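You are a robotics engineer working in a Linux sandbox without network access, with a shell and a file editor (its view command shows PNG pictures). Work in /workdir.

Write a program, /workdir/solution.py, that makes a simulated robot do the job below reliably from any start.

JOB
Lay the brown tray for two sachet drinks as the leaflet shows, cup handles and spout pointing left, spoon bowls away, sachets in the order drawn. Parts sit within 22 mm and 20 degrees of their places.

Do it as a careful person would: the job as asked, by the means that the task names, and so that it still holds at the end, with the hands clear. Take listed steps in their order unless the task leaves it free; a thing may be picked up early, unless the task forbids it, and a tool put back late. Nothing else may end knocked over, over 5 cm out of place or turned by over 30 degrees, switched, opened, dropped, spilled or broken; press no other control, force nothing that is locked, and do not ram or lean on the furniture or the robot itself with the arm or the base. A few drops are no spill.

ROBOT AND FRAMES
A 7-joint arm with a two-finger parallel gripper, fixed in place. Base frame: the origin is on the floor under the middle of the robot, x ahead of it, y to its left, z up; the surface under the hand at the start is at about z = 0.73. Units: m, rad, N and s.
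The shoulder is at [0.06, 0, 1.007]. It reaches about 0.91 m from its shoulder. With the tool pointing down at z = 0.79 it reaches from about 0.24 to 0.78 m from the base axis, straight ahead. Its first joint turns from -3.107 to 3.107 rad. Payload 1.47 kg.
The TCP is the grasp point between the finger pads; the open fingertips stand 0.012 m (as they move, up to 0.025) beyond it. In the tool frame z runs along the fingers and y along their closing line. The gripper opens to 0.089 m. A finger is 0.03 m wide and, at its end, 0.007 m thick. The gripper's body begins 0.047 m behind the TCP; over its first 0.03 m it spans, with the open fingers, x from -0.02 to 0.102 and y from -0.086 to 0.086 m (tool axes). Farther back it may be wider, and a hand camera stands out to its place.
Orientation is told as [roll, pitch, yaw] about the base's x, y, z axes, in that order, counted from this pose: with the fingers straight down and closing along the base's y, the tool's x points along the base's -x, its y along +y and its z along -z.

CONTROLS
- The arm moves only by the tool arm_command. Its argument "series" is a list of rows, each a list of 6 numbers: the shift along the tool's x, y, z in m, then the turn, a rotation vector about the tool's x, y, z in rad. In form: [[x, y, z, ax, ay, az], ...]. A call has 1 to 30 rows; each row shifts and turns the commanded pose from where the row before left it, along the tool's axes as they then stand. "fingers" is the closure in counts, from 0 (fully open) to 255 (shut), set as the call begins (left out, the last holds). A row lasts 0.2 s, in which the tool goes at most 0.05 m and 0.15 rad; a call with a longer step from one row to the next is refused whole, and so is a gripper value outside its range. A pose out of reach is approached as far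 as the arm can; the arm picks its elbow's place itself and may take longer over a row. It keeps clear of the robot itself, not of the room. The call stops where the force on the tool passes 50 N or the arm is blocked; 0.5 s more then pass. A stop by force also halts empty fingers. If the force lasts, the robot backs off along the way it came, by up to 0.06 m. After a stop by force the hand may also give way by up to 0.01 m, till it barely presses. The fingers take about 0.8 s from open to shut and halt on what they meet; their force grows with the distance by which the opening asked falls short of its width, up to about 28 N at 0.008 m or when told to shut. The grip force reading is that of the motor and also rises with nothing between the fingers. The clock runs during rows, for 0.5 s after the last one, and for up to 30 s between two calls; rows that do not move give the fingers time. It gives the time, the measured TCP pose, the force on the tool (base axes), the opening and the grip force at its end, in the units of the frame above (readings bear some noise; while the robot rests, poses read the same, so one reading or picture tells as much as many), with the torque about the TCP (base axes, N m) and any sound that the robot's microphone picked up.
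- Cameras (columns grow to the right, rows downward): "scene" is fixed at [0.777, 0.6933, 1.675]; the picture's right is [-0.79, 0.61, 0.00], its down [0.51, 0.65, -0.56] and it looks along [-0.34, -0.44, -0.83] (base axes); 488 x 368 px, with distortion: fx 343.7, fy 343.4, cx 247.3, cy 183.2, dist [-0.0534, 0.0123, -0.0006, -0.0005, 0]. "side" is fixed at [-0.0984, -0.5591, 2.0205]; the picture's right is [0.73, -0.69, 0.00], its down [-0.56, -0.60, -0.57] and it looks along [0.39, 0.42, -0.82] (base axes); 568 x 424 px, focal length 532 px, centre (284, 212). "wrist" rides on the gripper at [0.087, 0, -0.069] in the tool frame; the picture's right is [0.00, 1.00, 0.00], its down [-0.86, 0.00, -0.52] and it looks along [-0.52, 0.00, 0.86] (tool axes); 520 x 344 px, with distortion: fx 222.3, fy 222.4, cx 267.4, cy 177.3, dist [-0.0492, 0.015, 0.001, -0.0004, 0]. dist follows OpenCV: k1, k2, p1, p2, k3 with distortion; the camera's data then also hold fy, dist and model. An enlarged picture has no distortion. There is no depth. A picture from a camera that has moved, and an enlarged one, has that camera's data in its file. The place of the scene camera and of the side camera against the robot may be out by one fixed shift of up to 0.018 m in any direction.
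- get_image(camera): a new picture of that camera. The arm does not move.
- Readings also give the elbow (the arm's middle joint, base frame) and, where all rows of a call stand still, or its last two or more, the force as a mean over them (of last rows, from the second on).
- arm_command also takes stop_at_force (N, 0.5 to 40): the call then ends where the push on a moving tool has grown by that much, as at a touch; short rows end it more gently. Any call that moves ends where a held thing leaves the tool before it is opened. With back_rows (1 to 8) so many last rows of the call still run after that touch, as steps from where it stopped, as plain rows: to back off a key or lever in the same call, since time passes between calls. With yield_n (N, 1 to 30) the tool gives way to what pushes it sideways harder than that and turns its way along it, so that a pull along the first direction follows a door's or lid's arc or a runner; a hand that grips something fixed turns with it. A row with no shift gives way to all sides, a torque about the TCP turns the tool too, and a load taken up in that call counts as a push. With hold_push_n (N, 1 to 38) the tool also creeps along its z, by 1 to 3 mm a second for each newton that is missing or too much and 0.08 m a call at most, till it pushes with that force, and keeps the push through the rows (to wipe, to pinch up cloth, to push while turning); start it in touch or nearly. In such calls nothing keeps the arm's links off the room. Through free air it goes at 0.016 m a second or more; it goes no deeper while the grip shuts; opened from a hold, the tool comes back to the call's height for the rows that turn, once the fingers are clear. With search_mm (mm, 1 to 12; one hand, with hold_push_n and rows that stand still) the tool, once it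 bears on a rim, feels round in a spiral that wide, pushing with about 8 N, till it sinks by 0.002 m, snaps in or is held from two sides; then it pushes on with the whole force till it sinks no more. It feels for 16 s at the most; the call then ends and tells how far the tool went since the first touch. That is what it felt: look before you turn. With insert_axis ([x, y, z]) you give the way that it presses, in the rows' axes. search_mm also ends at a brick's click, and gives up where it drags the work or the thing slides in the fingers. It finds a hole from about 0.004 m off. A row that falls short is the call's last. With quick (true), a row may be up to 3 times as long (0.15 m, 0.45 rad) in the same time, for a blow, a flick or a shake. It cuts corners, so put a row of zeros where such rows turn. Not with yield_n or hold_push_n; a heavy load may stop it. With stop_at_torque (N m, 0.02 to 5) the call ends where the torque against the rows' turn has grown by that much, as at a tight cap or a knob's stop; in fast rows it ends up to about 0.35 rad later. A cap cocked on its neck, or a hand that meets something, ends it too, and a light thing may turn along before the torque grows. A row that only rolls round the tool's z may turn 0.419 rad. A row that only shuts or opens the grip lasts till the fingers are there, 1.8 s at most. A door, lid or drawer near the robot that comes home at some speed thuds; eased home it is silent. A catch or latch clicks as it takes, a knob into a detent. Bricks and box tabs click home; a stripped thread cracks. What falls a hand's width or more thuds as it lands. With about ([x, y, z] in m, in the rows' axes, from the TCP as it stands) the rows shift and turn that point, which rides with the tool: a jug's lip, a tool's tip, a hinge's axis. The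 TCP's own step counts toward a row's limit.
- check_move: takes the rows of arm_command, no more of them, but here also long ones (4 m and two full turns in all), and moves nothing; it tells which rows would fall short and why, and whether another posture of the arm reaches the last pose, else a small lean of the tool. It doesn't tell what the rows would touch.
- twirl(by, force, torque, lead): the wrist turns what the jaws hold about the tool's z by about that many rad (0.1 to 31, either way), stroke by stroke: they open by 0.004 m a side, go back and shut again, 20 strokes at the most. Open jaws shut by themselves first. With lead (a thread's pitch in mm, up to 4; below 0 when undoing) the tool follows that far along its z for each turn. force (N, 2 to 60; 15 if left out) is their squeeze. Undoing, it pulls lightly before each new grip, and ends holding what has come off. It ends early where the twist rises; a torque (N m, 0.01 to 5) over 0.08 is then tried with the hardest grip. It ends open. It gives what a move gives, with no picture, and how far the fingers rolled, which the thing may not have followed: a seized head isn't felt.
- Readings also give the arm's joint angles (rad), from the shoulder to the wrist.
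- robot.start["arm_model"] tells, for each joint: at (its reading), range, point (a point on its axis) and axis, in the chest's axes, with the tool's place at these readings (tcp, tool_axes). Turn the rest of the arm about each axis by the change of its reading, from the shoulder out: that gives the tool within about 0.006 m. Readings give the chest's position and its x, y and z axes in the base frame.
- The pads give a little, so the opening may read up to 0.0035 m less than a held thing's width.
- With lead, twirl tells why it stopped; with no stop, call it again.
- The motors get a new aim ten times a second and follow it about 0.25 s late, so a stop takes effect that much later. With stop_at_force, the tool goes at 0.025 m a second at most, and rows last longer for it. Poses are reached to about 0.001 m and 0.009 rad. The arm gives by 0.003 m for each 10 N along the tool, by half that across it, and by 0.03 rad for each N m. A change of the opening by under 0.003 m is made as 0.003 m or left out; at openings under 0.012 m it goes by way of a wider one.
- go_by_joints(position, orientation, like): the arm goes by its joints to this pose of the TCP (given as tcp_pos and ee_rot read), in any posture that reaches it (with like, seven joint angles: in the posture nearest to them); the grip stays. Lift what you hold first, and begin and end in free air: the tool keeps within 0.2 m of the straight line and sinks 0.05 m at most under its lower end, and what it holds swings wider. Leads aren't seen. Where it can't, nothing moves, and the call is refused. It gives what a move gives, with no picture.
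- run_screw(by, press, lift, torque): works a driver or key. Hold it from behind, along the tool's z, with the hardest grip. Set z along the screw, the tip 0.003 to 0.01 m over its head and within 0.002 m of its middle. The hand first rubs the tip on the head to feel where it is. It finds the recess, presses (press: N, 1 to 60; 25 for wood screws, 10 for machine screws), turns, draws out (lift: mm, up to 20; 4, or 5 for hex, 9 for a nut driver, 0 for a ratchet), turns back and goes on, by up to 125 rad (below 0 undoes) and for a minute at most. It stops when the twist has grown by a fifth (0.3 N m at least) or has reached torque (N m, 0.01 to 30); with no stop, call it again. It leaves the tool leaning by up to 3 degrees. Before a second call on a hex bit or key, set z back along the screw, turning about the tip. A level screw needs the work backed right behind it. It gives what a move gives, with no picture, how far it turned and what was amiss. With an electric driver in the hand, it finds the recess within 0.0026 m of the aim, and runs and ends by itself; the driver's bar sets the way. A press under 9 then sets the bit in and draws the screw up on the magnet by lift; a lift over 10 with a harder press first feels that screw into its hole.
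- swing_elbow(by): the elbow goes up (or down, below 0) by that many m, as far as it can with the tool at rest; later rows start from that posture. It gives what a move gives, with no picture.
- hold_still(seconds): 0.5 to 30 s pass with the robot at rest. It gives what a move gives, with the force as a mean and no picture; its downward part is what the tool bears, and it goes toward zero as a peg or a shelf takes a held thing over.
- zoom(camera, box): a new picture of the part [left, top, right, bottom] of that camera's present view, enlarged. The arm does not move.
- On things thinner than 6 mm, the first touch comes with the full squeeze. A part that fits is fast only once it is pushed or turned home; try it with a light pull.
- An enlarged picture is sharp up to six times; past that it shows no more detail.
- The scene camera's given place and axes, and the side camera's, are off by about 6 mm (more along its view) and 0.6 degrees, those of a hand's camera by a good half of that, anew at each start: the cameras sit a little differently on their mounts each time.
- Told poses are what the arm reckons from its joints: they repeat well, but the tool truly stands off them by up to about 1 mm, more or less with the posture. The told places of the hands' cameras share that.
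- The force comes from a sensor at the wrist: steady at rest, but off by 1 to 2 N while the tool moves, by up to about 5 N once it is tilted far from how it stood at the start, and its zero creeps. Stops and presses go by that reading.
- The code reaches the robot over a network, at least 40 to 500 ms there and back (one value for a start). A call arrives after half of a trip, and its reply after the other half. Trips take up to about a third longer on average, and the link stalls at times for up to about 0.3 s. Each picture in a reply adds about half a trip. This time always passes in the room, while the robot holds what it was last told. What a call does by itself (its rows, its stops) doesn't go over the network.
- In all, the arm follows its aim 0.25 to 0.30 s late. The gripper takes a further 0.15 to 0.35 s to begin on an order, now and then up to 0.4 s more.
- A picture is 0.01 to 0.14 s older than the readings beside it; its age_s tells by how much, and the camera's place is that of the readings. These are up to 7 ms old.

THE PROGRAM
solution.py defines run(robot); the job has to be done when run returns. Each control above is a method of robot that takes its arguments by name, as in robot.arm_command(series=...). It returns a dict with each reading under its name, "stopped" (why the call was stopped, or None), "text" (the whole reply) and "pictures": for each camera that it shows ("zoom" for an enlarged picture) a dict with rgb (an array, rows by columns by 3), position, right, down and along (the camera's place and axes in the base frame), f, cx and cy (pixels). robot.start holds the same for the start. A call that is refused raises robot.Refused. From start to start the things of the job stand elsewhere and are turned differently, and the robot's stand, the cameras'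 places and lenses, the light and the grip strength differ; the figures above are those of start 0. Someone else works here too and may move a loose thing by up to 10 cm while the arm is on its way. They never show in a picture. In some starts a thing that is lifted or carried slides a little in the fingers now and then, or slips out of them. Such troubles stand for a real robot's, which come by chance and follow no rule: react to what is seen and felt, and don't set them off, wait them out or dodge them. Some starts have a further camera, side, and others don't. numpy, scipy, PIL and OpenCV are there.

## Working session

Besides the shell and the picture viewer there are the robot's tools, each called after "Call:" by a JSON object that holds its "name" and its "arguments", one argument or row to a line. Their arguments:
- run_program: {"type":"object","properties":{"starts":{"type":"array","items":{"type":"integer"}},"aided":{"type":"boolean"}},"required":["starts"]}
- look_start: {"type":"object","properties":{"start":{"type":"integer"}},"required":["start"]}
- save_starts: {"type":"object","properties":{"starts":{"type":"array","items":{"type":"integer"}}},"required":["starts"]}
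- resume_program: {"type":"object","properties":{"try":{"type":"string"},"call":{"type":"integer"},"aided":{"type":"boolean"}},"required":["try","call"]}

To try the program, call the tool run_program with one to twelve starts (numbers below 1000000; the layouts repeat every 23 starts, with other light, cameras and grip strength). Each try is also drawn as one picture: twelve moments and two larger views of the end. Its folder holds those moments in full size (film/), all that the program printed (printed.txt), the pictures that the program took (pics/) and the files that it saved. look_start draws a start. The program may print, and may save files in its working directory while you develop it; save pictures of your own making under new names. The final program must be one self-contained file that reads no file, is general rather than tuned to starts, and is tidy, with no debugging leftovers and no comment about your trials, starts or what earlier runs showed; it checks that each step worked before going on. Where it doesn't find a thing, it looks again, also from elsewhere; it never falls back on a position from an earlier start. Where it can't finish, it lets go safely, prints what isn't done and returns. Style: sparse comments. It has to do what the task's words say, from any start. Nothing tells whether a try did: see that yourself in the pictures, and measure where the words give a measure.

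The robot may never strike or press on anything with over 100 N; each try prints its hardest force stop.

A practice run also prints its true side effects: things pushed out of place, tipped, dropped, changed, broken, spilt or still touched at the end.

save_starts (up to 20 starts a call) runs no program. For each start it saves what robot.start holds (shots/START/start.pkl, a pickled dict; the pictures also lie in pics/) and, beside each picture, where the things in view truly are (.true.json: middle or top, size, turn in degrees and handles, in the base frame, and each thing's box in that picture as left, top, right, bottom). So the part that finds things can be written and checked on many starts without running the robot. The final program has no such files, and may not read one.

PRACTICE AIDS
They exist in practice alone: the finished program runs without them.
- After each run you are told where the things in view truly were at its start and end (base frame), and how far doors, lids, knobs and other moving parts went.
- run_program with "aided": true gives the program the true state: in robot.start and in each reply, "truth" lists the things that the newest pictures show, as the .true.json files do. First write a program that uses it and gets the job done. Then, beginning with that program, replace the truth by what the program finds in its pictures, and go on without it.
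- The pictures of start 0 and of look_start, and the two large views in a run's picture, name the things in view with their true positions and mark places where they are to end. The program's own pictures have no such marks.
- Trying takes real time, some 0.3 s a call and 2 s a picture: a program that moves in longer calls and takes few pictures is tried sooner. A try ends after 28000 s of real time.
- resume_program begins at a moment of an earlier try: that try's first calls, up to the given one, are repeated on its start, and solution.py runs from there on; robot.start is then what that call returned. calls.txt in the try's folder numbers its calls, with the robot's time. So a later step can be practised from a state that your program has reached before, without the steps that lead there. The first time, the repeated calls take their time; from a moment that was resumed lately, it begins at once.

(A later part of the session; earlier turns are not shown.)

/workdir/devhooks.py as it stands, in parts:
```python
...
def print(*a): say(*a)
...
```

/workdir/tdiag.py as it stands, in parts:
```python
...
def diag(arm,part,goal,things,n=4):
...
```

Call:
{"name": "run_program", "arguments": {
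  "starts": [420,421,422,423,424,425],
  "aided": true
}}

```text
start 420: the program ran to its end; ended at 1297 s after 722 calls; force stops 0; side effects: none; picture: runs/026_start420/film.png
truly, at the start (base frame, m): serving tray middle [0.42, 0.09, 0.74], turned -90.0 degrees; saucer middle [0.311, 0.425, 0.739], turned -95.0 degrees; cup middle [0.479, 0.395, 0.76], turned -25.0 degrees; spoon middle [0.489, 0.516, 0.809], turned -157.0 degrees; saucer middle [0.304, -0.235, 0.739], turned -99.0 degrees; cup middle [0.479, -0.214, 0.76], turned 25.0 degrees; spoon middle [0.492, 0.537, 0.809], turned 140.0 degrees; sachet rack middle [0.456, -0.369, 0.746], turned 14.0 degrees; orange sachet middle [0.646, -0.225, 0.775], turned -90.0 degrees; lemon sachet middle [0.582, -0.225, 0.775], turned -90.0 degrees; berry sachet middle [0.614, -0.225, 0.775], turned -90.0 degrees; hot water pot middle [0.696, 0.487, 0.776], turned -141.0 degrees; pot lid middle [0.309, 0.569, 0.744], turned -130.0 degrees; sugar bowl middle [0.688, -0.329, 0.757], turned 142.0 degrees; sugar lid middle [0.293, -0.415, 0.743], turned 128.0 degrees; spoon pot middle [0.505, 0.526, 0.78], turned -92.0 degrees
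truly, at the end (base frame, m): serving tray middle [0.42, 0.09, 0.74], turned -90.0 degrees; saucer middle [0.357, 0.233, 0.744], turned 101.0 degrees; cup middle [0.357, 0.244, 0.77], turned 91.0 degrees; spoon middle [0.376, -0.081, 0.742], turned -6.0 degrees; saucer middle [0.348, 0.025, 0.745], turned -49.0 degrees; cup middle [0.354, 0.037, 0.771], turned 90.0 degrees; spoon middle [0.377, 0.129, 0.742], turned 0.0 degrees; sachet rack middle [0.505, 0.238, 0.751], turned 179.0 degrees; orange sachet middle [0.457, -0.017, 0.744], turned -172.0 degrees; lemon sachet middle [0.454, -0.041, 0.749], turned -113.0 degrees; berry sachet middle [0.504, 0.207, 0.78], turned 0.0 degrees; hot water pot middle [0.511, 0.048, 0.781], turned -92.0 degrees; pot lid middle [0.512, 0.051, 0.834], turned 167.0 degrees; sugar bowl middle [0.518, -0.077, 0.762], turned 156.0 degrees; sugar lid middle [0.519, -0.077, 0.797], turned 171.0 degrees; leaflet middle [0.707, 0.124, 0.863], turned -84.0 degrees
truly, parts that move: light switch rocker turns from -7 (shut) to 7 (open) degrees: 7 at the start, 7 to 7 on the way, 7 at the end
DROP[61] right spoon 4 at [364. 478. 743.] tilt 3
DROP[76] left spoon 4 at [342. 487. 744.] tilt 5
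DROP[111] pot 16 at [516. 160. 781.] tilt 0
DROP[162] orange sachet 8 at [447. -32. 749.] tilt 89
orange sachet: the grip missed
orange sachet: the grip missed
orange sachet: no way to move it
DROP[181] lemon sachet 11 at [454. -41. 749.] tilt 98
lemon sachet: no way to move it
lemon sachet: no way to move it
lemon sachet: no way to move it
orange sachet: no way to move it
right saucer: no way to move it
right saucer: no way to move it
right saucer: no way to move it
Not finished: not laid: right saucer, orange sachet, lemon sachet
t 1296 calls 722 pics 268 cpu 218 real 852

start 421: the program ran to its end; ended at 4447 s after 2133 calls; force stops 0; side effects: none; picture: runs/026_start421/film.png
truly, at the start (base frame, m): serving tray middle [0.42, 0.04, 0.74], turned -90.0 degrees; saucer middle [0.289, 0.36, 0.739], turned -91.0 degrees; cup middle [0.471, 0.347, 0.76], turned -12.0 degrees; spoon middle [0.476, 0.512, 0.809], turned -144.0 degrees; saucer middle [0.277, -0.313, 0.739], turned -111.0 degrees; cup middle [0.479, -0.264, 0.76], turned 25.0 degrees; spoon middle [0.473, 0.532, 0.809], turned 154.0 degrees; sachet rack middle [0.45, -0.39, 0.746], turned 0.0 degrees; orange sachet middle [0.646, -0.275, 0.775], turned -90.0 degrees; lemon sachet middle [0.582, -0.275, 0.775], turned -90.0 degrees; berry sachet middle [0.614, -0.275, 0.775], turned -90.0 degrees; hot water pot middle [0.659, 0.353, 0.776], turned -70.0 degrees; pot lid middle [0.337, 0.547, 0.743], turned -88.0 degrees; sugar bowl middle [0.565, -0.452, 0.757], turned -150.0 degrees; sugar lid middle [0.438, -0.493, 0.743], turned -41.0 degrees; spoon pot middle [0.488, 0.525, 0.78], turned -78.0 degrees
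truly, at the end (base frame, m): serving tray middle [0.42, 0.037, 0.74], turned -90.0 degrees; saucer middle [0.36, 0.173, 0.744], turned 170.0 degrees; cup middle [0.356, 0.187, 0.77], turned 88.0 degrees; spoon middle [0.375, -0.138, 0.742], turned -4.0 degrees; saucer middle [0.356, -0.036, 0.744], turned -64.0 degrees; cup middle [0.359, -0.028, 0.77], turned 90.0 degrees; spoon middle [0.371, 0.057, 0.742], turned 15.0 degrees; sachet rack middle [0.51, 0.18, 0.751], turned 0.0 degrees; orange sachet middle [0.456, 0.022, 0.74], turned -46.0 degrees; lemon sachet middle [0.462, -0.113, 0.743], turned -114.0 degrees; berry sachet middle [0.427, 0.174, 0.758], turned -115.0 degrees; hot water pot middle [0.505, -0.026, 0.781], turned 87.0 degrees; pot lid middle [0.505, -0.028, 0.834], turned 21.0 degrees; sugar bowl middle [0.525, -0.143, 0.762], turned -107.0 degrees; sugar lid middle [0.524, -0.143, 0.797], turned 2.0 degrees; leaflet middle [0.712, -0.006, 0.863], turned -87.0 degrees
truly, parts that move: light switch rocker turns from -7 (shut) to 7 (open) degrees: 7 at the start, 7 to 7 on the way, 7 at the end
DROP[61] right spoon 8 at [380. 257. 748.] tilt 11
DROP[76] left spoon 18 at [394. 112. 742.] tilt 6
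left spoon: the fingers met something
left saucer: it has been moved
DROP[122] pot 10 at [532. 205. 790.] tilt 19
pot: it has been moved
DROP[197] orange sachet 15 at [471.  48. 743.] tilt 90
orange sachet: the grip missed
orange sachet: the grip missed
orange sachet: the grip missed
DROP[216] lemon sachet 7 at [ 442. -130.  748.] tilt 91
lemon sachet: the grip missed
lemon sachet: the grip missed
lemon sachet: the grip missed
DROP[235] berry sachet 18 at [446. 161. 764.] tilt 105
berry sachet: the grip missed
berry sachet: the grip missed
berry sachet: the grip missed
orange sachet: the grip missed
orange sachet: no way to move it
orange sachet: no way to move it
lemon sachet: the grip missed
lemon sachet: the grip missed
lemon sachet: the grip missed
berry sachet: the grip missed
berry sachet: the grip missed
berry sachet: the grip missed
lemon sachet: the grip missed
lemon sachet: the grip missed
lemon sachet: the grip missed
berry sachet: the grip missed
berry sachet: the grip missed
berry sachet: the grip missed
lemon sachet: the grip missed
lemon sachet: the grip missed
berry sachet: the grip missed
berry sachet: the grip missed
right spoon: no way to move it
pot: it has been moved
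pot: its way was barred
pot: its way was barred
pot: it has been moved
pot: its way was barred
pot: its way was barred
pot: its way was barred
pot: its way was barred
   end pot [ -3.3 -24.    0. ] yaw 177 tilt 0 False
   end right spoon [ -1.4 -10.8   0.3] yaw -6 tilt 18 False
   end right spoon [ 1.2 -8.6 -0.5] yaw -4 tilt 19 False
   end right spoon [-0.2 -9.6  0.2] yaw -4 tilt 15 False
Not finished: not laid: pot, pot lid, orange sachet, lemon sachet, berry sachet
t 4447 calls 2133 pics 816 cpu 1418 real 3390

start 422: the program ran to its end; ended at 1177 s after 678 calls; force stops 0; side effects: none; picture: runs/026_start422/film.png
truly, at the start (base frame, m): serving tray middle [0.47, -0.01, 0.74], turned -90.0 degrees; saucer middle [0.315, 0.378, 0.739], turned -114.0 degrees; cup middle [0.521, 0.298, 0.76], turned -27.0 degrees; spoon middle [0.584, 0.434, 0.809], turned -149.0 degrees; saucer middle [0.35, -0.35, 0.739], turned -84.0 degrees; cup middle [0.529, -0.314, 0.76], turned 25.0 degrees; spoon middle [0.583, 0.455, 0.809], turned 148.0 degrees; sachet rack middle [0.533, -0.475, 0.746], turned -6.0 degrees; orange sachet middle [0.696, -0.325, 0.775], turned -90.0 degrees; lemon sachet middle [0.632, -0.325, 0.775], turned -90.0 degrees; berry sachet middle [0.664, -0.325, 0.775], turned -90.0 degrees; hot water pot middle [0.723, 0.38, 0.776], turned -80.0 degrees; pot lid middle [0.365, 0.547, 0.743], turned -134.0 degrees; sugar bowl middle [0.747, -0.455, 0.757], turned -35.0 degrees; sugar lid middle [0.438, -0.559, 0.743], turned 19.0 degrees; leaflet middle [0.77, -0.033, 0.863], turned -96.0 degrees
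truly, at the end (base frame, m): serving tray middle [0.47, -0.01, 0.74], turned -90.0 degrees; saucer middle [0.408, 0.128, 0.744], turned 127.0 degrees; cup middle [0.411, 0.142, 0.77], turned 89.0 degrees; spoon middle [0.425, -0.19, 0.742], turned 4.0 degrees; saucer middle [0.409, -0.08, 0.744], turned -10.0 degrees; cup middle [0.411, -0.07, 0.77], turned 89.0 degrees; spoon middle [0.593, 0.206, 0.762], turned -35.0 degrees; sachet rack middle [0.557, 0.134, 0.751], turned 0.0 degrees; orange sachet middle [0.526, -0.045, 0.74], turned -111.0 degrees; lemon sachet middle [0.604, 0.0, 0.753], turned -52.0 degrees; berry sachet middle [0.564, -0.088, 0.747], turned -45.0 degrees; hot water pot middle [0.672, 0.11, 0.783], turned -92.0 degrees; pot lid middle [0.365, 0.547, 0.743], turned -134.0 degrees; sugar bowl middle [0.566, -0.183, 0.762], turned -49.0 degrees; sugar lid middle [0.565, -0.183, 0.797], turned 64.0 degrees; leaflet middle [0.771, -0.033, 0.863], turned -97.0 degrees
truly, parts that move: light switch rocker turns from -7 (shut) to 7 (open) degrees: 7 at the start, 7 to 7 on the way, 7 at the end
DROP[61] right spoon 4 at [468. 363. 737.] tilt 7
right spoon: the fingers met something
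right spoon: the fingers met something
DROP[84] left spoon 13 at [574. 195. 752.] tilt 180
left spoon: no way to move it
left spoon: no way to move it
left spoon: no way to move it
right saucer: it has been moved
DROP[129] pot 12 at [672. 110. 783.] tilt 50
pot: the pot is nowhere to be seen
DROP[190] orange sachet 12 at [531. -42. 740.] tilt 90
orange sachet: no way to move it
orange sachet: no way to move it
orange sachet: no way to move it
DROP[209] lemon sachet 14 at [604.   0. 753.] tilt 75
lemon sachet: no way to move it
lemon sachet: no way to move it
lemon sachet: no way to move it
DROP[228] berry sachet 14 at [564. -88. 747.] tilt 102
berry sachet: no way to move it
berry sachet: no way to move it
berry sachet: no way to move it
Not finished: not laid: left spoon, pot, pot lid, orange sachet, lemon sachet, berry sachet
t 1177 calls 678 pics 261 cpu 252 real 904

start 423: the program ran to its end; ended at 3851 s after 1656 calls; force stops 0; side effects: none; picture: runs/026_start423/film.png
truly, at the start (base frame, m): serving tray middle [0.42, 0.04, 0.74], turned -90.0 degrees; saucer middle [0.302, 0.377, 0.739], turned -104.0 degrees; cup middle [0.494, 0.356, 0.76], turned -3.0 degrees; spoon middle [0.493, 0.505, 0.809], turned -154.0 degrees; saucer middle [0.301, -0.301, 0.739], turned -98.0 degrees; cup middle [0.479, -0.264, 0.76], turned 25.0 degrees; spoon middle [0.493, 0.525, 0.809], turned 144.0 degrees; sachet rack middle [0.496, -0.431, 0.746], turned -93.0 degrees; orange sachet middle [0.646, -0.275, 0.775], turned -90.0 degrees; lemon sachet middle [0.582, -0.275, 0.775], turned -90.0 degrees; berry sachet middle [0.614, -0.275, 0.775], turned -90.0 degrees; hot water pot middle [0.649, 0.325, 0.776], turned -115.0 degrees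; pot lid middle [0.295, 0.564, 0.743], turned 169.0 degrees; sugar bowl middle [0.607, -0.411, 0.757], turned -150.0 degrees; sugar lid middle [0.319, -0.467, 0.743], turned 119.0 degrees
truly, at the end (base frame, m): serving tray middle [0.42, 0.04, 0.74], turned -90.0 degrees; saucer middle [0.36, 0.175, 0.744], turned 152.0 degrees; cup middle [0.364, 0.19, 0.77], turned 88.0 degrees; spoon middle [0.389, -0.112, 0.742], turned 4.0 degrees; saucer middle [0.361, -0.034, 0.744], turned -54.0 degrees; cup middle [0.36, -0.028, 0.771], turned 80.0 degrees; spoon middle [0.376, 0.065, 0.742], turned -3.0 degrees; sachet rack middle [0.509, 0.184, 0.751], turned 3.0 degrees; orange sachet middle [0.443, 0.12, 0.741], turned 5.0 degrees; lemon sachet middle [0.5, 0.221, 0.772], turned -84.0 degrees; berry sachet middle [0.371, -0.051, 0.804], turned 118.0 degrees; hot water pot middle [0.511, -0.009, 0.781], turned -89.0 degrees; pot lid middle [0.512, -0.004, 0.834], turned 109.0 degrees; sugar bowl middle [0.517, -0.132, 0.762], turned -135.0 degrees; sugar lid middle [0.518, -0.131, 0.797], turned 165.0 degrees; leaflet middle [0.737, 0.002, 0.863], turned -78.0 degrees
truly, parts that move: light switch rocker turns from -7 (shut) to 7 (open) degrees: 7 at the start, 7 to 7 on the way, 7 at the end
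DROP[61] right spoon 17 at [433. -85. 742.] tilt 7
right spoon: it slipped out of the fingers
right spoon: the fingers met something
right spoon: the fingers met something
DROP[82] left spoon 11 at [451. 262. 746.] tilt 4
left spoon: the fingers met something
DROP[121] pot 14 at [515. 124. 781.] tilt 0
right spoon: the fingers met something
right spoon: the grip missed
right spoon: the fingers met something
right spoon: the fingers met something
right spoon: the fingers met something
right spoon: the fingers met something
right spoon: the fingers met something
right spoon: the fingers met something
DROP[200] orange sachet 18 at [436. 113. 743.] tilt 100
orange sachet: the grip missed
orange sachet: the grip missed
orange sachet: no way to move it
DROP[315] lemon sachet 1 at [ 598. -287.  784.] tilt 76
lemon sachet: the grip missed
lemon sachet: the grip missed
lemon sachet: the grip missed
berry sachet: the fingers met something
berry sachet: the fingers met something
berry sachet: the fingers met something
orange sachet: the grip missed
orange sachet: the grip missed
orange sachet: the grip missed
lemon sachet: the grip missed
lemon sachet: the grip missed
   stop lemon sachet [-21.9  -6.    6.8] yaw -1 tilt 28 False
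lemon sachet: its way was barred
DROP[544] berry sachet 12 at [390. -37. 804.] tilt 82
berry sachet: the grip missed
berry sachet: the grip missed
berry sachet: the grip missed
orange sachet: the grip missed
lemon sachet: its way was barred
lemon sachet: its way was barred
lemon sachet: its way was barred
berry sachet: the grip missed
rack: no way to move it
rack: no way to move it
rack: no way to move it
Not finished: not laid: right spoon, rack, orange sachet, lemon sachet, berry sachet
t 3851 calls 1656 pics 635 cpu 1105 real 2735

start 424: the program ran to its end; ended at 1229 s after 666 calls; force stops 0; side effects: none; picture: runs/026_start424/film.png
truly, at the start (base frame, m): serving tray middle [0.42, -0.01, 0.74], turned -90.0 degrees; saucer middle [0.355, 0.307, 0.739], turned -92.0 degrees; cup middle [0.518, 0.31, 0.76], turned 5.0 degrees; spoon middle [0.462, 0.46, 0.809], turned -150.0 degrees; saucer middle [0.294, -0.358, 0.739], turned -89.0 degrees; cup middle [0.479, -0.314, 0.76], turned 25.0 degrees; spoon middle [0.461, 0.48, 0.809], turned 147.0 degrees; sachet rack middle [0.444, -0.475, 0.746], turned 8.0 degrees; orange sachet middle [0.646, -0.325, 0.775], turned -90.0 degrees; lemon sachet middle [0.582, -0.325, 0.775], turned -90.0 degrees; berry sachet middle [0.614, -0.325, 0.775], turned -90.0 degrees; hot water pot middle [0.699, 0.327, 0.776], turned 34.0 degrees; pot lid middle [0.281, 0.503, 0.743], turned 77.0 degrees; sugar bowl middle [0.558, -0.522, 0.757], turned -164.0 degrees; sugar lid middle [0.617, -0.431, 0.743], turned -78.0 degrees; leaflet middle [0.71, 0.003, 0.863], turned -98.0 degrees
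truly, at the end (base frame, m): serving tray middle [0.42, -0.01, 0.74], turned -90.0 degrees; saucer middle [0.357, 0.129, 0.744], turned 149.0 degrees; cup middle [0.361, 0.145, 0.77], turned 89.0 degrees; spoon middle [0.373, -0.183, 0.742], turned 0.0 degrees; saucer middle [0.359, -0.078, 0.744], turned -27.0 degrees; cup middle [0.36, -0.068, 0.77], turned 92.0 degrees; spoon middle [0.374, 0.029, 0.742], turned -1.0 degrees; sachet rack middle [0.507, 0.136, 0.751], turned 178.0 degrees; orange sachet middle [0.514, 0.091, 0.772], turned -57.0 degrees; lemon sachet middle [0.582, -0.325, 0.775], turned -90.0 degrees; berry sachet middle [0.614, -0.325, 0.775], turned -90.0 degrees; hot water pot middle [0.638, 0.294, 0.765], turned -34.0 degrees; pot lid middle [0.506, -0.048, 0.748], turned -82.0 degrees; sugar bowl middle [0.517, -0.175, 0.762], turned -149.0 degrees; sugar lid middle [0.517, -0.174, 0.797], turned -62.0 degrees; leaflet middle [0.71, 0.003, 0.863], turned -98.0 degrees
truly, parts that move: light switch rocker turns from -7 (shut) to 7 (open) degrees: 7 at the start, 7 to 7 on the way, 7 at the end
DROP[61] right spoon 17 at [ 405. -102.  742.] tilt 7
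DROP[76] left spoon 4 at [443. 523. 737.] tilt 6
left spoon: the fingers met something
right saucer: it has been moved
DROP[121] pot 7 at [607. 315. 768.] tilt 91
pot: the pot is nowhere to be seen
DROP[213] orange sachet 18 at [510. 109. 772.] tilt 90
orange sachet: the grip missed
rack: no way to move it
rack: no way to move it
rack: no way to move it
Not finished: not laid: pot, rack, pot lid, orange sachet, lemon sachet, berry sachet
t 1228 calls 666 pics 250 cpu 251 real 904

start 425: the program ran to its end; ended at 3348 s after 1436 calls; force stops 0; side effects: none; picture: runs/026_start425/film.png
truly, at the start (base frame, m): serving tray middle [0.47, -0.06, 0.74], turned -90.0 degrees; saucer middle [0.338, 0.295, 0.739], turned -86.0 degrees; cup middle [0.571, 0.282, 0.76], turned -2.0 degrees; spoon middle [0.529, 0.402, 0.809], turned -177.0 degrees; saucer middle [0.339, -0.412, 0.739], turned -5.0 degrees; cup middle [0.488, -0.374, 0.76], turned 96.0 degrees; spoon middle [0.538, 0.421, 0.809], turned 120.0 degrees; sachet rack middle [0.491, -0.547, 0.746], turned 117.0 degrees; orange sachet middle [0.696, -0.375, 0.775], turned -90.0 degrees; lemon sachet middle [0.632, -0.375, 0.775], turned -90.0 degrees; berry sachet middle [0.664, -0.375, 0.775], turned -90.0 degrees; hot water pot middle [0.704, 0.315, 0.776], turned -75.0 degrees; pot lid middle [0.385, 0.494, 0.743], turned -88.0 degrees; sugar bowl middle [0.677, -0.51, 0.757], turned 6.0 degrees; sugar lid middle [0.326, -0.561, 0.743], turned 56.0 degrees
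truly, at the end (base frame, m): serving tray middle [0.47, -0.06, 0.74], turned -90.0 degrees; saucer middle [0.411, 0.078, 0.744], turned 155.0 degrees; cup middle [0.416, 0.091, 0.77], turned 89.0 degrees; spoon middle [0.407, -0.164, 0.742], turned 49.0 degrees; saucer middle [0.418, -0.134, 0.751], turned 101.0 degrees; cup middle [0.41, -0.122, 0.776], turned 95.0 degrees; spoon middle [0.436, 0.279, 0.737], turned 111.0 degrees; sachet rack middle [0.555, 0.082, 0.751], turned 179.0 degrees; orange sachet middle [0.556, 0.113, 0.78], turned -1.0 degrees; lemon sachet middle [0.537, -0.389, 0.735], turned -59.0 degrees; berry sachet middle [0.555, 0.048, 0.78], turned 0.0 degrees; hot water pot middle [0.605, 0.333, 0.768], turned -132.0 degrees; pot lid middle [0.558, -0.104, 0.748], turned -97.0 degrees; sugar bowl middle [0.564, -0.232, 0.762], turned 36.0 degrees; sugar lid middle [0.564, -0.232, 0.797], turned 86.0 degrees; leaflet middle [0.771, -0.061, 0.863], turned -78.0 degrees
truly, parts that move: light switch rocker turns from -7 (shut) to 7 (open) degrees: 7 at the start, 7 to 7 on the way, 7 at the end
DROP[61] right spoon 18 at [ 410. -154.  742.] tilt 176
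right spoon: the grip missed
right spoon: the grip missed
right spoon: the grip missed
DROP[82] left spoon 12 at [439. 280. 739.] tilt 140
left spoon: the fingers met something
left spoon: no way to move it
left spoon: no way to move it
DROP[191] pot 3 at [611. 340. 769.] tilt 90
pot: it has been moved
pot: the grip missed
pot: it has been moved
right spoon: no way to move it
right spoon: the fingers met something
right spoon: the fingers met something
pot: the pot is nowhere to be seen
right spoon: the fingers met something
DROP[504] lemon sachet 4 at [ 480. -416.  735.] tilt 90
lemon sachet: the grip missed
lemon sachet: the grip missed
lemon sachet: the grip missed
lemon sachet: the grip missed
lemon sachet: the grip missed
lemon sachet: the grip missed
lemon sachet: the grip missed
lemon sachet: the grip missed
lemon sachet: the grip missed
lemon sachet: the grip missed
lemon sachet: the grip missed
Not finished: not laid: right spoon, left spoon, pot, pot lid, lemon sachet
t 3348 calls 1436 pics 577 cpu 1258 real 2676
```

```bash
cd /workdir && for s in 420 421 425; do echo == $s; sed -n '/DROP.*sachet/,$p' runs/026_start$s/log.txt | grep -E "shut|plan\[|fit.* (orange|lemon|berry)|stopped" | head -13 | sed -e 's/  */ /g' | cut -c1-130; done; echo; sed -n '/DROP.*right spoon/,/DROP.*left/p' runs/026_start425/log.txt | grep -E "shut|plan\[|fit.* spoon|stopped" | sed -e 's/  */ /g' | cut -c1-150
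```

```text
== 420
 857 #487 fit[166] orange sachet 0.56 at [460.1 -70.6 752.8] moved [ 16.4 -32.9 22.8] yaw -164 tilt 88 cpu 5.0
 867 #491 fit[168] orange sachet 0.66 at [459.1 -72.3 750.2] moved [-1. -1.8 -2.6] yaw -164 tilt 87 cpu 5.5
 867 #491 plan[16] tilt 38 open 75 cost 2.9 skew 0.0 h 0.89 cpu 0.3
 867 #491 plan[17] tilt 5 open 89 cost 4.2 skew 0.0 h 0.85 cpu 0.6
 890 #495 shut 58.0
 908 #505 fit[172] orange sachet 0.72 at [462.7 -72.5 745.6] moved [ 3.6 -0.2 -4.6] yaw -164 tilt 83 cpu 5.4
 908 #505 plan[19] tilt 38 open 75 cost 2.9 skew 0.0 h 0.89 cpu 0.2
 908 #505 plan[20] tilt 8 open 89 cost 4.2 skew 0.0 h 0.87 cpu 0.6
 929 #509 stopped stopped in row 2: the held thing left the tool; the commanded pose is now the measured one w 0.0
 929 #509 shut 0.0
 946 #519 fit[176] orange sachet 0.62 at [464.1 -57.4 736.8] moved [ 1.4 15.1 -8.8] yaw -172 tilt 75 cpu 5.7
 946 #519 plan[22] tilt 38 open 75 cost 2.9 skew 0.0 h 0.89 cpu 0.2
 946 #519 plan[24] tilt 38 open 75 cost 2.9 skew 0.0 h 0.89 cpu 0.3
== 421
 979 #569 fit[201] orange sachet 0.53 at [443.5 16.6 746.4] moved [-13. -76.9 16.4] yaw 138 tilt 90 cpu 5.3
 988 #573 fit[203] orange sachet 0.59 at [443.9 16.5 746.7] moved [ 0.4 -0.1 0.2] yaw 138 tilt 91 cpu 5.0
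 988 #573 plan[19] tilt 20 open 75 cost 2.8 skew 0.0 h 0.88 cpu 0.2
 988 #573 plan[20] tilt 7 open 89 cost 4.2 skew 0.0 h 0.88 cpu 0.7
1008 #577 shut 59.7
1021 #587 fit[207] orange sachet 0.73 at [447.7 17. 746.7] moved [3.8 0.5 0. ] yaw 138 tilt 91 err [-25.3 -30. 14.7] yaw -0 trueti
1021 #587 plan[22] tilt 38 open 75 cost 2.9 skew 0.0 h 0.89 cpu 0.3
1021 #587 plan[23] tilt 27 open 89 cost 4.3 skew 0.0 h 0.90 cpu 1.5
1042 #591 shut 58.9
1056 #601 fit[211] orange sachet 0.75 at [448.7 20.6 746.7] moved [1. 3.7 0. ] yaw 134 tilt 91 err [-27.3 -28.4 13.7] yaw -1 truet
1056 #601 plan[25] tilt 20 open 75 cost 2.8 skew 0.0 h 0.88 cpu 0.2
1056 #601 plan[26] tilt 7 open 89 cost 4.2 skew 0.0 h 0.88 cpu 0.7
1075 #605 stopped stopped in row 2: the held thing left the tool; the commanded pose is now the measured one w 0.0
== 425
2860 #1211 fit[508] lemon sachet 0.53 at [ 517.9 -395.9 737. ] moved [100.6 -17.8 7. ] yaw -61 tilt 89 cpu 5.4
2870 #1215 fit[510] lemon sachet 0.63 at [ 518.4 -395.3 736. ] moved [ 0.5 0.7 -1. ] yaw -61 tilt 89 cpu 4.2
2870 #1215 plan[74] tilt 64 open 75 cost 3.2 skew 0.0 h 0.92 cpu 0.4
2892 #1220 shut 46.4
2907 #1230 fit[514] lemon sachet 0.72 at [ 523.4 -392.7 736. ] moved [5. 2.6 0. ] yaw -61 tilt 89 err [37.4 20.3 6. ] yaw -1 truet
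2907 #1230 plan[75] tilt 64 open 75 cost 3.2 skew 0.0 h 0.92 cpu 0.3
2928 #1235 shut 45.2
2944 #1245 fit[518] lemon sachet 0.71 at [ 528.9 -389.8 736. ] moved [5.5 2.8 0. ] yaw -60 tilt 89 err [37.9 21.2 6. ] yaw -0 true
2944 #1245 plan[76] tilt 64 open 75 cost 3.2 skew 0.0 h 0.92 cpu 0.5
2964 #1250 shut 46.4
2980 #1260 fit[522] berry sachet 0.69 at [ 664.6 -374. 734. ] moved [ 0.2 -0.4 0. ] yaw 90 tilt 0 err [0.6 1. 0. ] yaw 0 truetilt 
2980 #1260 plan[77] tilt 0 open 22 cost 0.0 skew 0.0 h 0.90 cpu 2.7
2993 #1264 shut 6.5

 222 #142 fit[65] spoon 0.66 at [ 451.3 -112.7 736.9] moved [-34.2 91.9 6.9] yaw 46 tilt 172 err [ 1.7 0.3 -7.1] yaw -0 truetilt 176 cpu 7.6
 234 #146 fit[67] spoon 0.75 at [ 451.1 -113.2 738.4] moved [-0.2 -0.5 1.6] yaw 46 tilt 173 err [ 1.5 -0.2 -5.6] yaw -0 truetilt 176 cpu 0.2
 234 #146 plan[2] tilt 56 open 48 cost 6.4 skew 0.0 h 1.00 cpu 0.5
 249 #150 shut 0.0
 265 #160 fit[71] spoon 0.75 at [ 451.9 -117.6 737.4] moved [ 0.8 -4.4 -1.1] yaw 46 tilt 173 err [ 1.3 0.4 -6.6] yaw 0 truetilt 176 cpu 0.1
 265 #160 plan[4] tilt 56 open 48 cost 6.4 skew 0.0 h 1.00 cpu 0.5
 280 #165 shut 31.9
 296 #175 fit[75] spoon 0.75 at [ 446.7 -117.9 736.9] moved [-5.2 -0.3 -0.5] yaw 49 tilt 173 err [ 1.3 0.1 -7.1] yaw 0 truetilt 176 cpu 0.1
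 296 #175 plan[6] tilt 56 open 48 cost 6.4 skew 0.0 h 1.00 cpu 0.6
 310 #179 stopped stopped in row 16: the force on the tool changed by as much as was asked; the commanded po w 48.3
 312 #180 shut 0.0
 326 #190 fit[79] spoon beaker 0.47 at [544.8 405.1 730. ] moved [-0.1 -0.4 0. ] yaw 0 tilt 0 err [-1.2 -1. 0. ] yaw 0 truetilt 0 cpu 0.1
 331 #194 fit[81] spoon 0.62 at [519.8 450.1 854.9] moved [-0.8 -0.5 -0. ] yaw 120 tilt 126 err [-1.3 2.5 -1.4] yaw -0 truetilt 122 cpu 0.2
 331 #194 plan[7] tilt 31 open 50 cost 0.8 skew 0 h 0.99 cpu 2.5
 344 #198 shut 38.0
```

```bash
cd /workdir && for s in 422 423; do echo == $s; sed -n '/DROP.*right spoon/,/DROP.*left/p' runs/026_start$s/log.txt | grep -E "shut|plan\[|fit.* spoon |stopped|spoon:|set" | sed -e 's/  */ /g' | cut -c1-190; done; grep -h "fit.* pot " runs/026_start424/log.txt | grep -v lid | sed -e 's/  */ /g' | cut -c1-110 | sed -n 3,16p
```

```text
== 422
 202 #142 fit[65] spoon 0.39 at [418.8 330.1 740.7] moved [-109.7 67. 10.7] yaw -146 tilt 11 err [-1.5 -1.9 0. ] yaw 1 truetilt 7 cpu 6.7
 213 #146 fit[67] spoon 0.67 at [418.7 331. 739.5] moved [-0.1 0.8 -1.2] yaw -147 tilt 5 err [-1.6 -1. -1.2] yaw 0 truetilt 7 cpu 0.2
 213 #146 plan[1] tilt 47 open 50 cost 0.0 skew 0 h 0.84 cpu 0.4
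 228 #150 stopped stopped in row 16: the force on the tool changed by as much as was asked; the commanded po w 51.1
 231 #151 right spoon: the fingers met something
 242 #159 fit[71] spoon 0.67 at [419.2 331. 739.3] moved [ 0.5 -0. -0.2] yaw -147 tilt 6 err [-1.1 -1.1 -1.4] yaw 0 truetilt 7 cpu 0.1
 242 #159 plan[2] tilt 32 open 50 cost 3.9 skew 0.15 h 0.85 cpu 0.3
 255 #163 stopped stopped in row 15: the force on the tool changed by as much as was asked; the commanded po w 50.9
 258 #164 right spoon: the fingers met something
 268 #172 fit[75] spoon 0.67 at [418.7 331. 739.6] moved [-0.5 0.1 0.3] yaw -147 tilt 6 err [-1.6 -1. -1.1] yaw 0 truetilt 7 cpu 0.2
 268 #172 plan[3] tilt 32 open 50 cost 3.3 skew -0.15 h 0.85 cpu 0.3
 280 #176 stopped stopped in row 15: the force on the tool changed by as much as was asked; the commanded po w 51.1
 282 #177 shut 37.7
 299 #182 stopped stopped in row 6: the force on the tool changed by as much as was asked; the commanded pos w 37.7
 301 #183 set [ 0.1 -0.3 -0.2] w 37.7
 307 #189 fit[77] spoon 0.74 at [ 483.8 -185.6 743.7] moved [-1.4 -0.6 -1.3] yaw 5 tilt 3 err [ 2. 0.5 -2.1] yaw 1 truetilt 7 cpu 0.2
 316 #197 fit[81] spoon beaker 0.45 at [595.2 444.2 730. ] moved [-0.5 -0.8 0. ] yaw 0 tilt 0 err [-1.8 -1.8 0. ] yaw 0 truetilt 0 cpu 0.1
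 320 #201 fit[83] spoon 0.57 at [551.8 470.5 859. ] moved [-1.6 -2.9 1.3] yaw 149 tilt 125 err [-3.1 0.6 2.8] yaw 1 truetilt 122 cpu 0.2
 320 #201 plan[4] tilt 75 open 50 cost 0.0 skew 0 h 0.98 cpu 0.4
 332 #207 shut 37.9
== 423
 249 #142 fit[65] spoon 0.66 at [492.4 -79. 744.2] moved [59.3 -2.7 14.2] yaw 6 tilt 5 err [ 2.7 1. -1.5] yaw 1 truetilt 7 cpu 7.1
 260 #146 fit[67] spoon 0.71 at [492.9 -78.7 743.9] moved [ 0.5 0.3 -0.3] yaw 6 tilt 3 err [ 3.2 1.4 -1.8] yaw 1 truetilt 7 cpu 0.1
 260 #146 plan[1] tilt 32 open 50 cost 0.9 skew 0 h 0.83 cpu 0.2
 272 #149 stopped stopped in row 30: the force on the tool changed by as much as was asked; the commanded po w 51.2
 274 #150 shut 38.0
 279 #152 stopped stopped in row 10: the held thing left the tool; the commanded pose is now the measured on w 0.0
 282 #154 right spoon: it slipped out of the fingers
 292 #162 fit[71] spoon 0.58 at [ 448.1 -113.3 737.5] moved [-18.5 -7.6 7.5] yaw 3 tilt 173 err [ 2.2 -0.3 -6.4] yaw 1 truetilt 176 cpu 0.4
 292 #162 plan[5] tilt 17 open 48 cost 6.2 skew 0.0 h 0.99 cpu 0.5
 305 #165 stopped stopped in row 28: the force on the tool changed by as much as was asked; the commanded po w 47.2
 308 #166 right spoon: the fingers met something
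 318 #174 fit[75] spoon 0.73 at [ 447.8 -113.2 737.4] moved [-0.3 0. -0.1] yaw 2 tilt 172 err [ 1.8 -0.2 -6.6] yaw 0 truetilt 176 cpu 0.3
 318 #174 plan[9] tilt 56 open 48 cost 6.4 skew 0.0 h 1.00 cpu 0.6
 333 #178 stopped stopped in row 16: the force on the tool changed by as much as was asked; the commanded po w 47.2
 337 #179 right spoon: the fingers met something
 346 #187 fit[79] spoon beaker 0.46 at [506.3 514.7 730. ] moved [0.2 0.2 0. ] yaw 0 tilt 0 err [-0.7 -0.3 0. ] yaw 0 truetilt 0 cpu 0.1
 352 #191 fit[81] spoon 0.58 at [466. 545. 858.4] moved [-0.3 -1.2 0.1] yaw 145 tilt 125 err [-0.6 0.8 2.7] yaw 1 truetilt 123 cpu 0.2
 352 #191 plan[10] tilt 45 open 50 cost 0.5 skew 0 h 0.99 cpu 2.7
 366 #195 shut 38.4
 600 #350 fit[125] pot 0.21 at [545.8 285.7 712. ] moved [ 11.2 82.1 -18. ] yaw 166 tilt 37 err [-57.6 -31.6 7
 609 #354 fit[127] pot 0.16 at [575.2 330.9 720.1] moved [29.4 45.2 8.1] yaw 134 tilt 15 err [-28.2 13.6 15.1]
 619 #358 fit[129] pot 0.17 at [572.2 333.5 642.3] moved [ 37.6 129.8 -87.7] yaw 154 tilt 29 err [-31.2 16.1 -
 655 #372 fit[136] pot 0.18 at [282.1 496.1 652.9] moved [-29.5 -15.3 -77.1] yaw -118 tilt 6 err [-321.3 178.8
 663 #376 fit[138] pot 0.25 at [249.9 497.9 667.7] moved [-5.2 -0.2 0. ] yaw -75 tilt 20 err [-353.5 180.6 -37
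 674 #380 fit[140] pot 0.15 at [ 619.5 -265.6 693.9] moved [10.2 -1. 0. ] yaw 116 tilt 34 err [ 16.1 -582.9 -1
 715 #394 fit[147] pot 0.17 at [582.8 361.5 711.3] moved [5.3 0.5 0. ] yaw 171 tilt 29 err [-20.5 44.2 6.3] ya
 724 #398 fit[149] pot 0.18 at [282.7 498.8 653.1] moved [-23. 6.5 -76.9] yaw -124 tilt 4 err [-320.7 181.4 -5
 734 #402 fit[151] pot 0.18 at [283.8 501.1 650.7] moved [-66.6 21.7 -40.6] yaw -125 tilt 4 err [-319.6 183.7 
 743 #406 fit[153] pot 0.31 at [284.3 502. 650.7] moved [0.5 0.9 0. ] yaw -117 tilt 4 err [-319.1 184.7 -54.3]
 786 #424 fit[156] pot 0.09 at [511.3 -51.5 735. ] moved [ 3.4 -1.4 0. ] yaw 86 tilt 0 err [ -92. -368.9 30. ]
 790 #428 fit[158] pot 0.12 at [504.4 -54.3 656.1] moved [ -3.6 -4.2 -78.9] yaw -88 tilt 6 err [ -99. -371.6 -
 829 #442 fit[165] pot 0.14 at [ 665.7 -298. 713.7] moved [126.9 54.3 -82.3] yaw 41 tilt 40 err [ 62.3 -615.4 
 840 #446 fit[167] pot 0.14 at [599.2 258.8 700.4] moved [ 0.7 -73. 56.3] yaw 155 tilt 33 err [ -4.2 -58.5 -4.
```

```bash
cd /workdir && sed -n '1217,1222p' runs/026_start425/calls.txt | cut -c1-150; grep -n "shut" runs/026_start420/log.txt | tail -4;  sed -n '493,497p' runs/026_start420/calls.txt | cut -c1-150
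cat > solution.py <<'E'
import numpy as np, cv2
from scipy.spatial.transform import Rotation
def run(robot):
    r = robot.start; R = Rotation.from_euler('xyz', r['ee_rot']).as_matrix() @ np.diag([-1., 1, -1]); ims = []
    def z():
        ims.append(robot.zoom(camera='wrist', box=[180, 170, 360, 290])['pictures']['zoom']['rgb'])
    print(r['width'], r['wrist_force'], r['gripper_force']); z()
    r = robot.arm_command(series=[[*(np.array([0, 0, 0.015]) @ R), 0, 0, 0]] * 4); print(r['width'], r['wrist_force'], r['gripper_force']); z()
    r = robot.hold_still(seconds=10); print(r['width']); z()
    cv2.imwrite('held.png', np.hstack(ims)[..., ::-1])
E
```

```text
1217 2880.2 s go_by_joints
1218 2884.3 s arm_command
1219 2889.1 s arm_command
1220 2891.5 s arm_command
1221 2893.2 s arm_command
1222 2897.0 s arm_command
149: 890 #495    shut 58.0
158: 929 #509    shut 0.0
176: 976 #531    shut 6.5
219:1072 #578    shut 6.5
493 881.5 s go_by_joints
494 887.4 s arm_command
495 889.7 s arm_command
496 892.3 s arm_command
497 895.5 s arm_command
```

```bash
cd /workdir; ls; wc -l src/*; cat mk.sh; cat mkd.sh; cat ed.py
```

```text
__pycache__
colstat.py
core.py
data
devhooks.py
diag.py
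diag2.py
diag3.py
drop_test.py
drops.py
dry.py
ed.py
ev_close.py
exp_head.py
gather.py
geo.py
geo2.py
lg.sh
lib0.py
lib1.py
mk.sh
mk_truth.sh
mkcases.py
mkd.sh
mont.py
o1.txt
o2.txt
offplan.py
pics
plan.py
runs
rv.py
sh.py
shots
showg.py
side.py
solution.py
src
src_v1
src_v2
src_v3
st.py
start0
stats.py
stats.txt
t1.py
t_cal.py
t_sp.py
t_sv.py
t_sv2.py
t_tune.py
tcase.py
tdiag.py
tneg.py
tplan.py
truthjob.py
truthlib.py
vt.py
  117 src/a_base.py
  144 src/b_shapes.py
  144 src/c_kinds.py
   44 src/c_looks.py
  114 src/d_arm.py
  120 src/e_eyes.py
   89 src/f_plan.py
  220 src/g_scene.py
  186 src/h_job.py
 1178 total
cd /workdir
cat src/a_base.py src/b_shapes.py src/c_looks.py src/c_kinds.py src/d_arm.py src/e_eyes.py src/f_plan.py src/g_scene.py src/h_job.py > solution.py
if [ "$1" = dev ]; then cat truthlib.py devhooks.py >> solution.py; fi
python3 -m py_compile solution.py; wc -l solution.py
# usage: sh mkd.sh "{name part: chance}" PTOP NSTEPS
sh mk.sh dev >/dev/null; echo "POOL, PTOP, NSTEPS = $1, $2, ${3:-14}" >> solution.py; cat drops.py >> solution.py; python3 -m py_compile solution.py
def sub(f,a,b,n=1):
    f='src/'+f+'.py'; s=open(f).read(); assert a in s,(f,a); open(f,'w').write(s.replace(a,b,n))
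```

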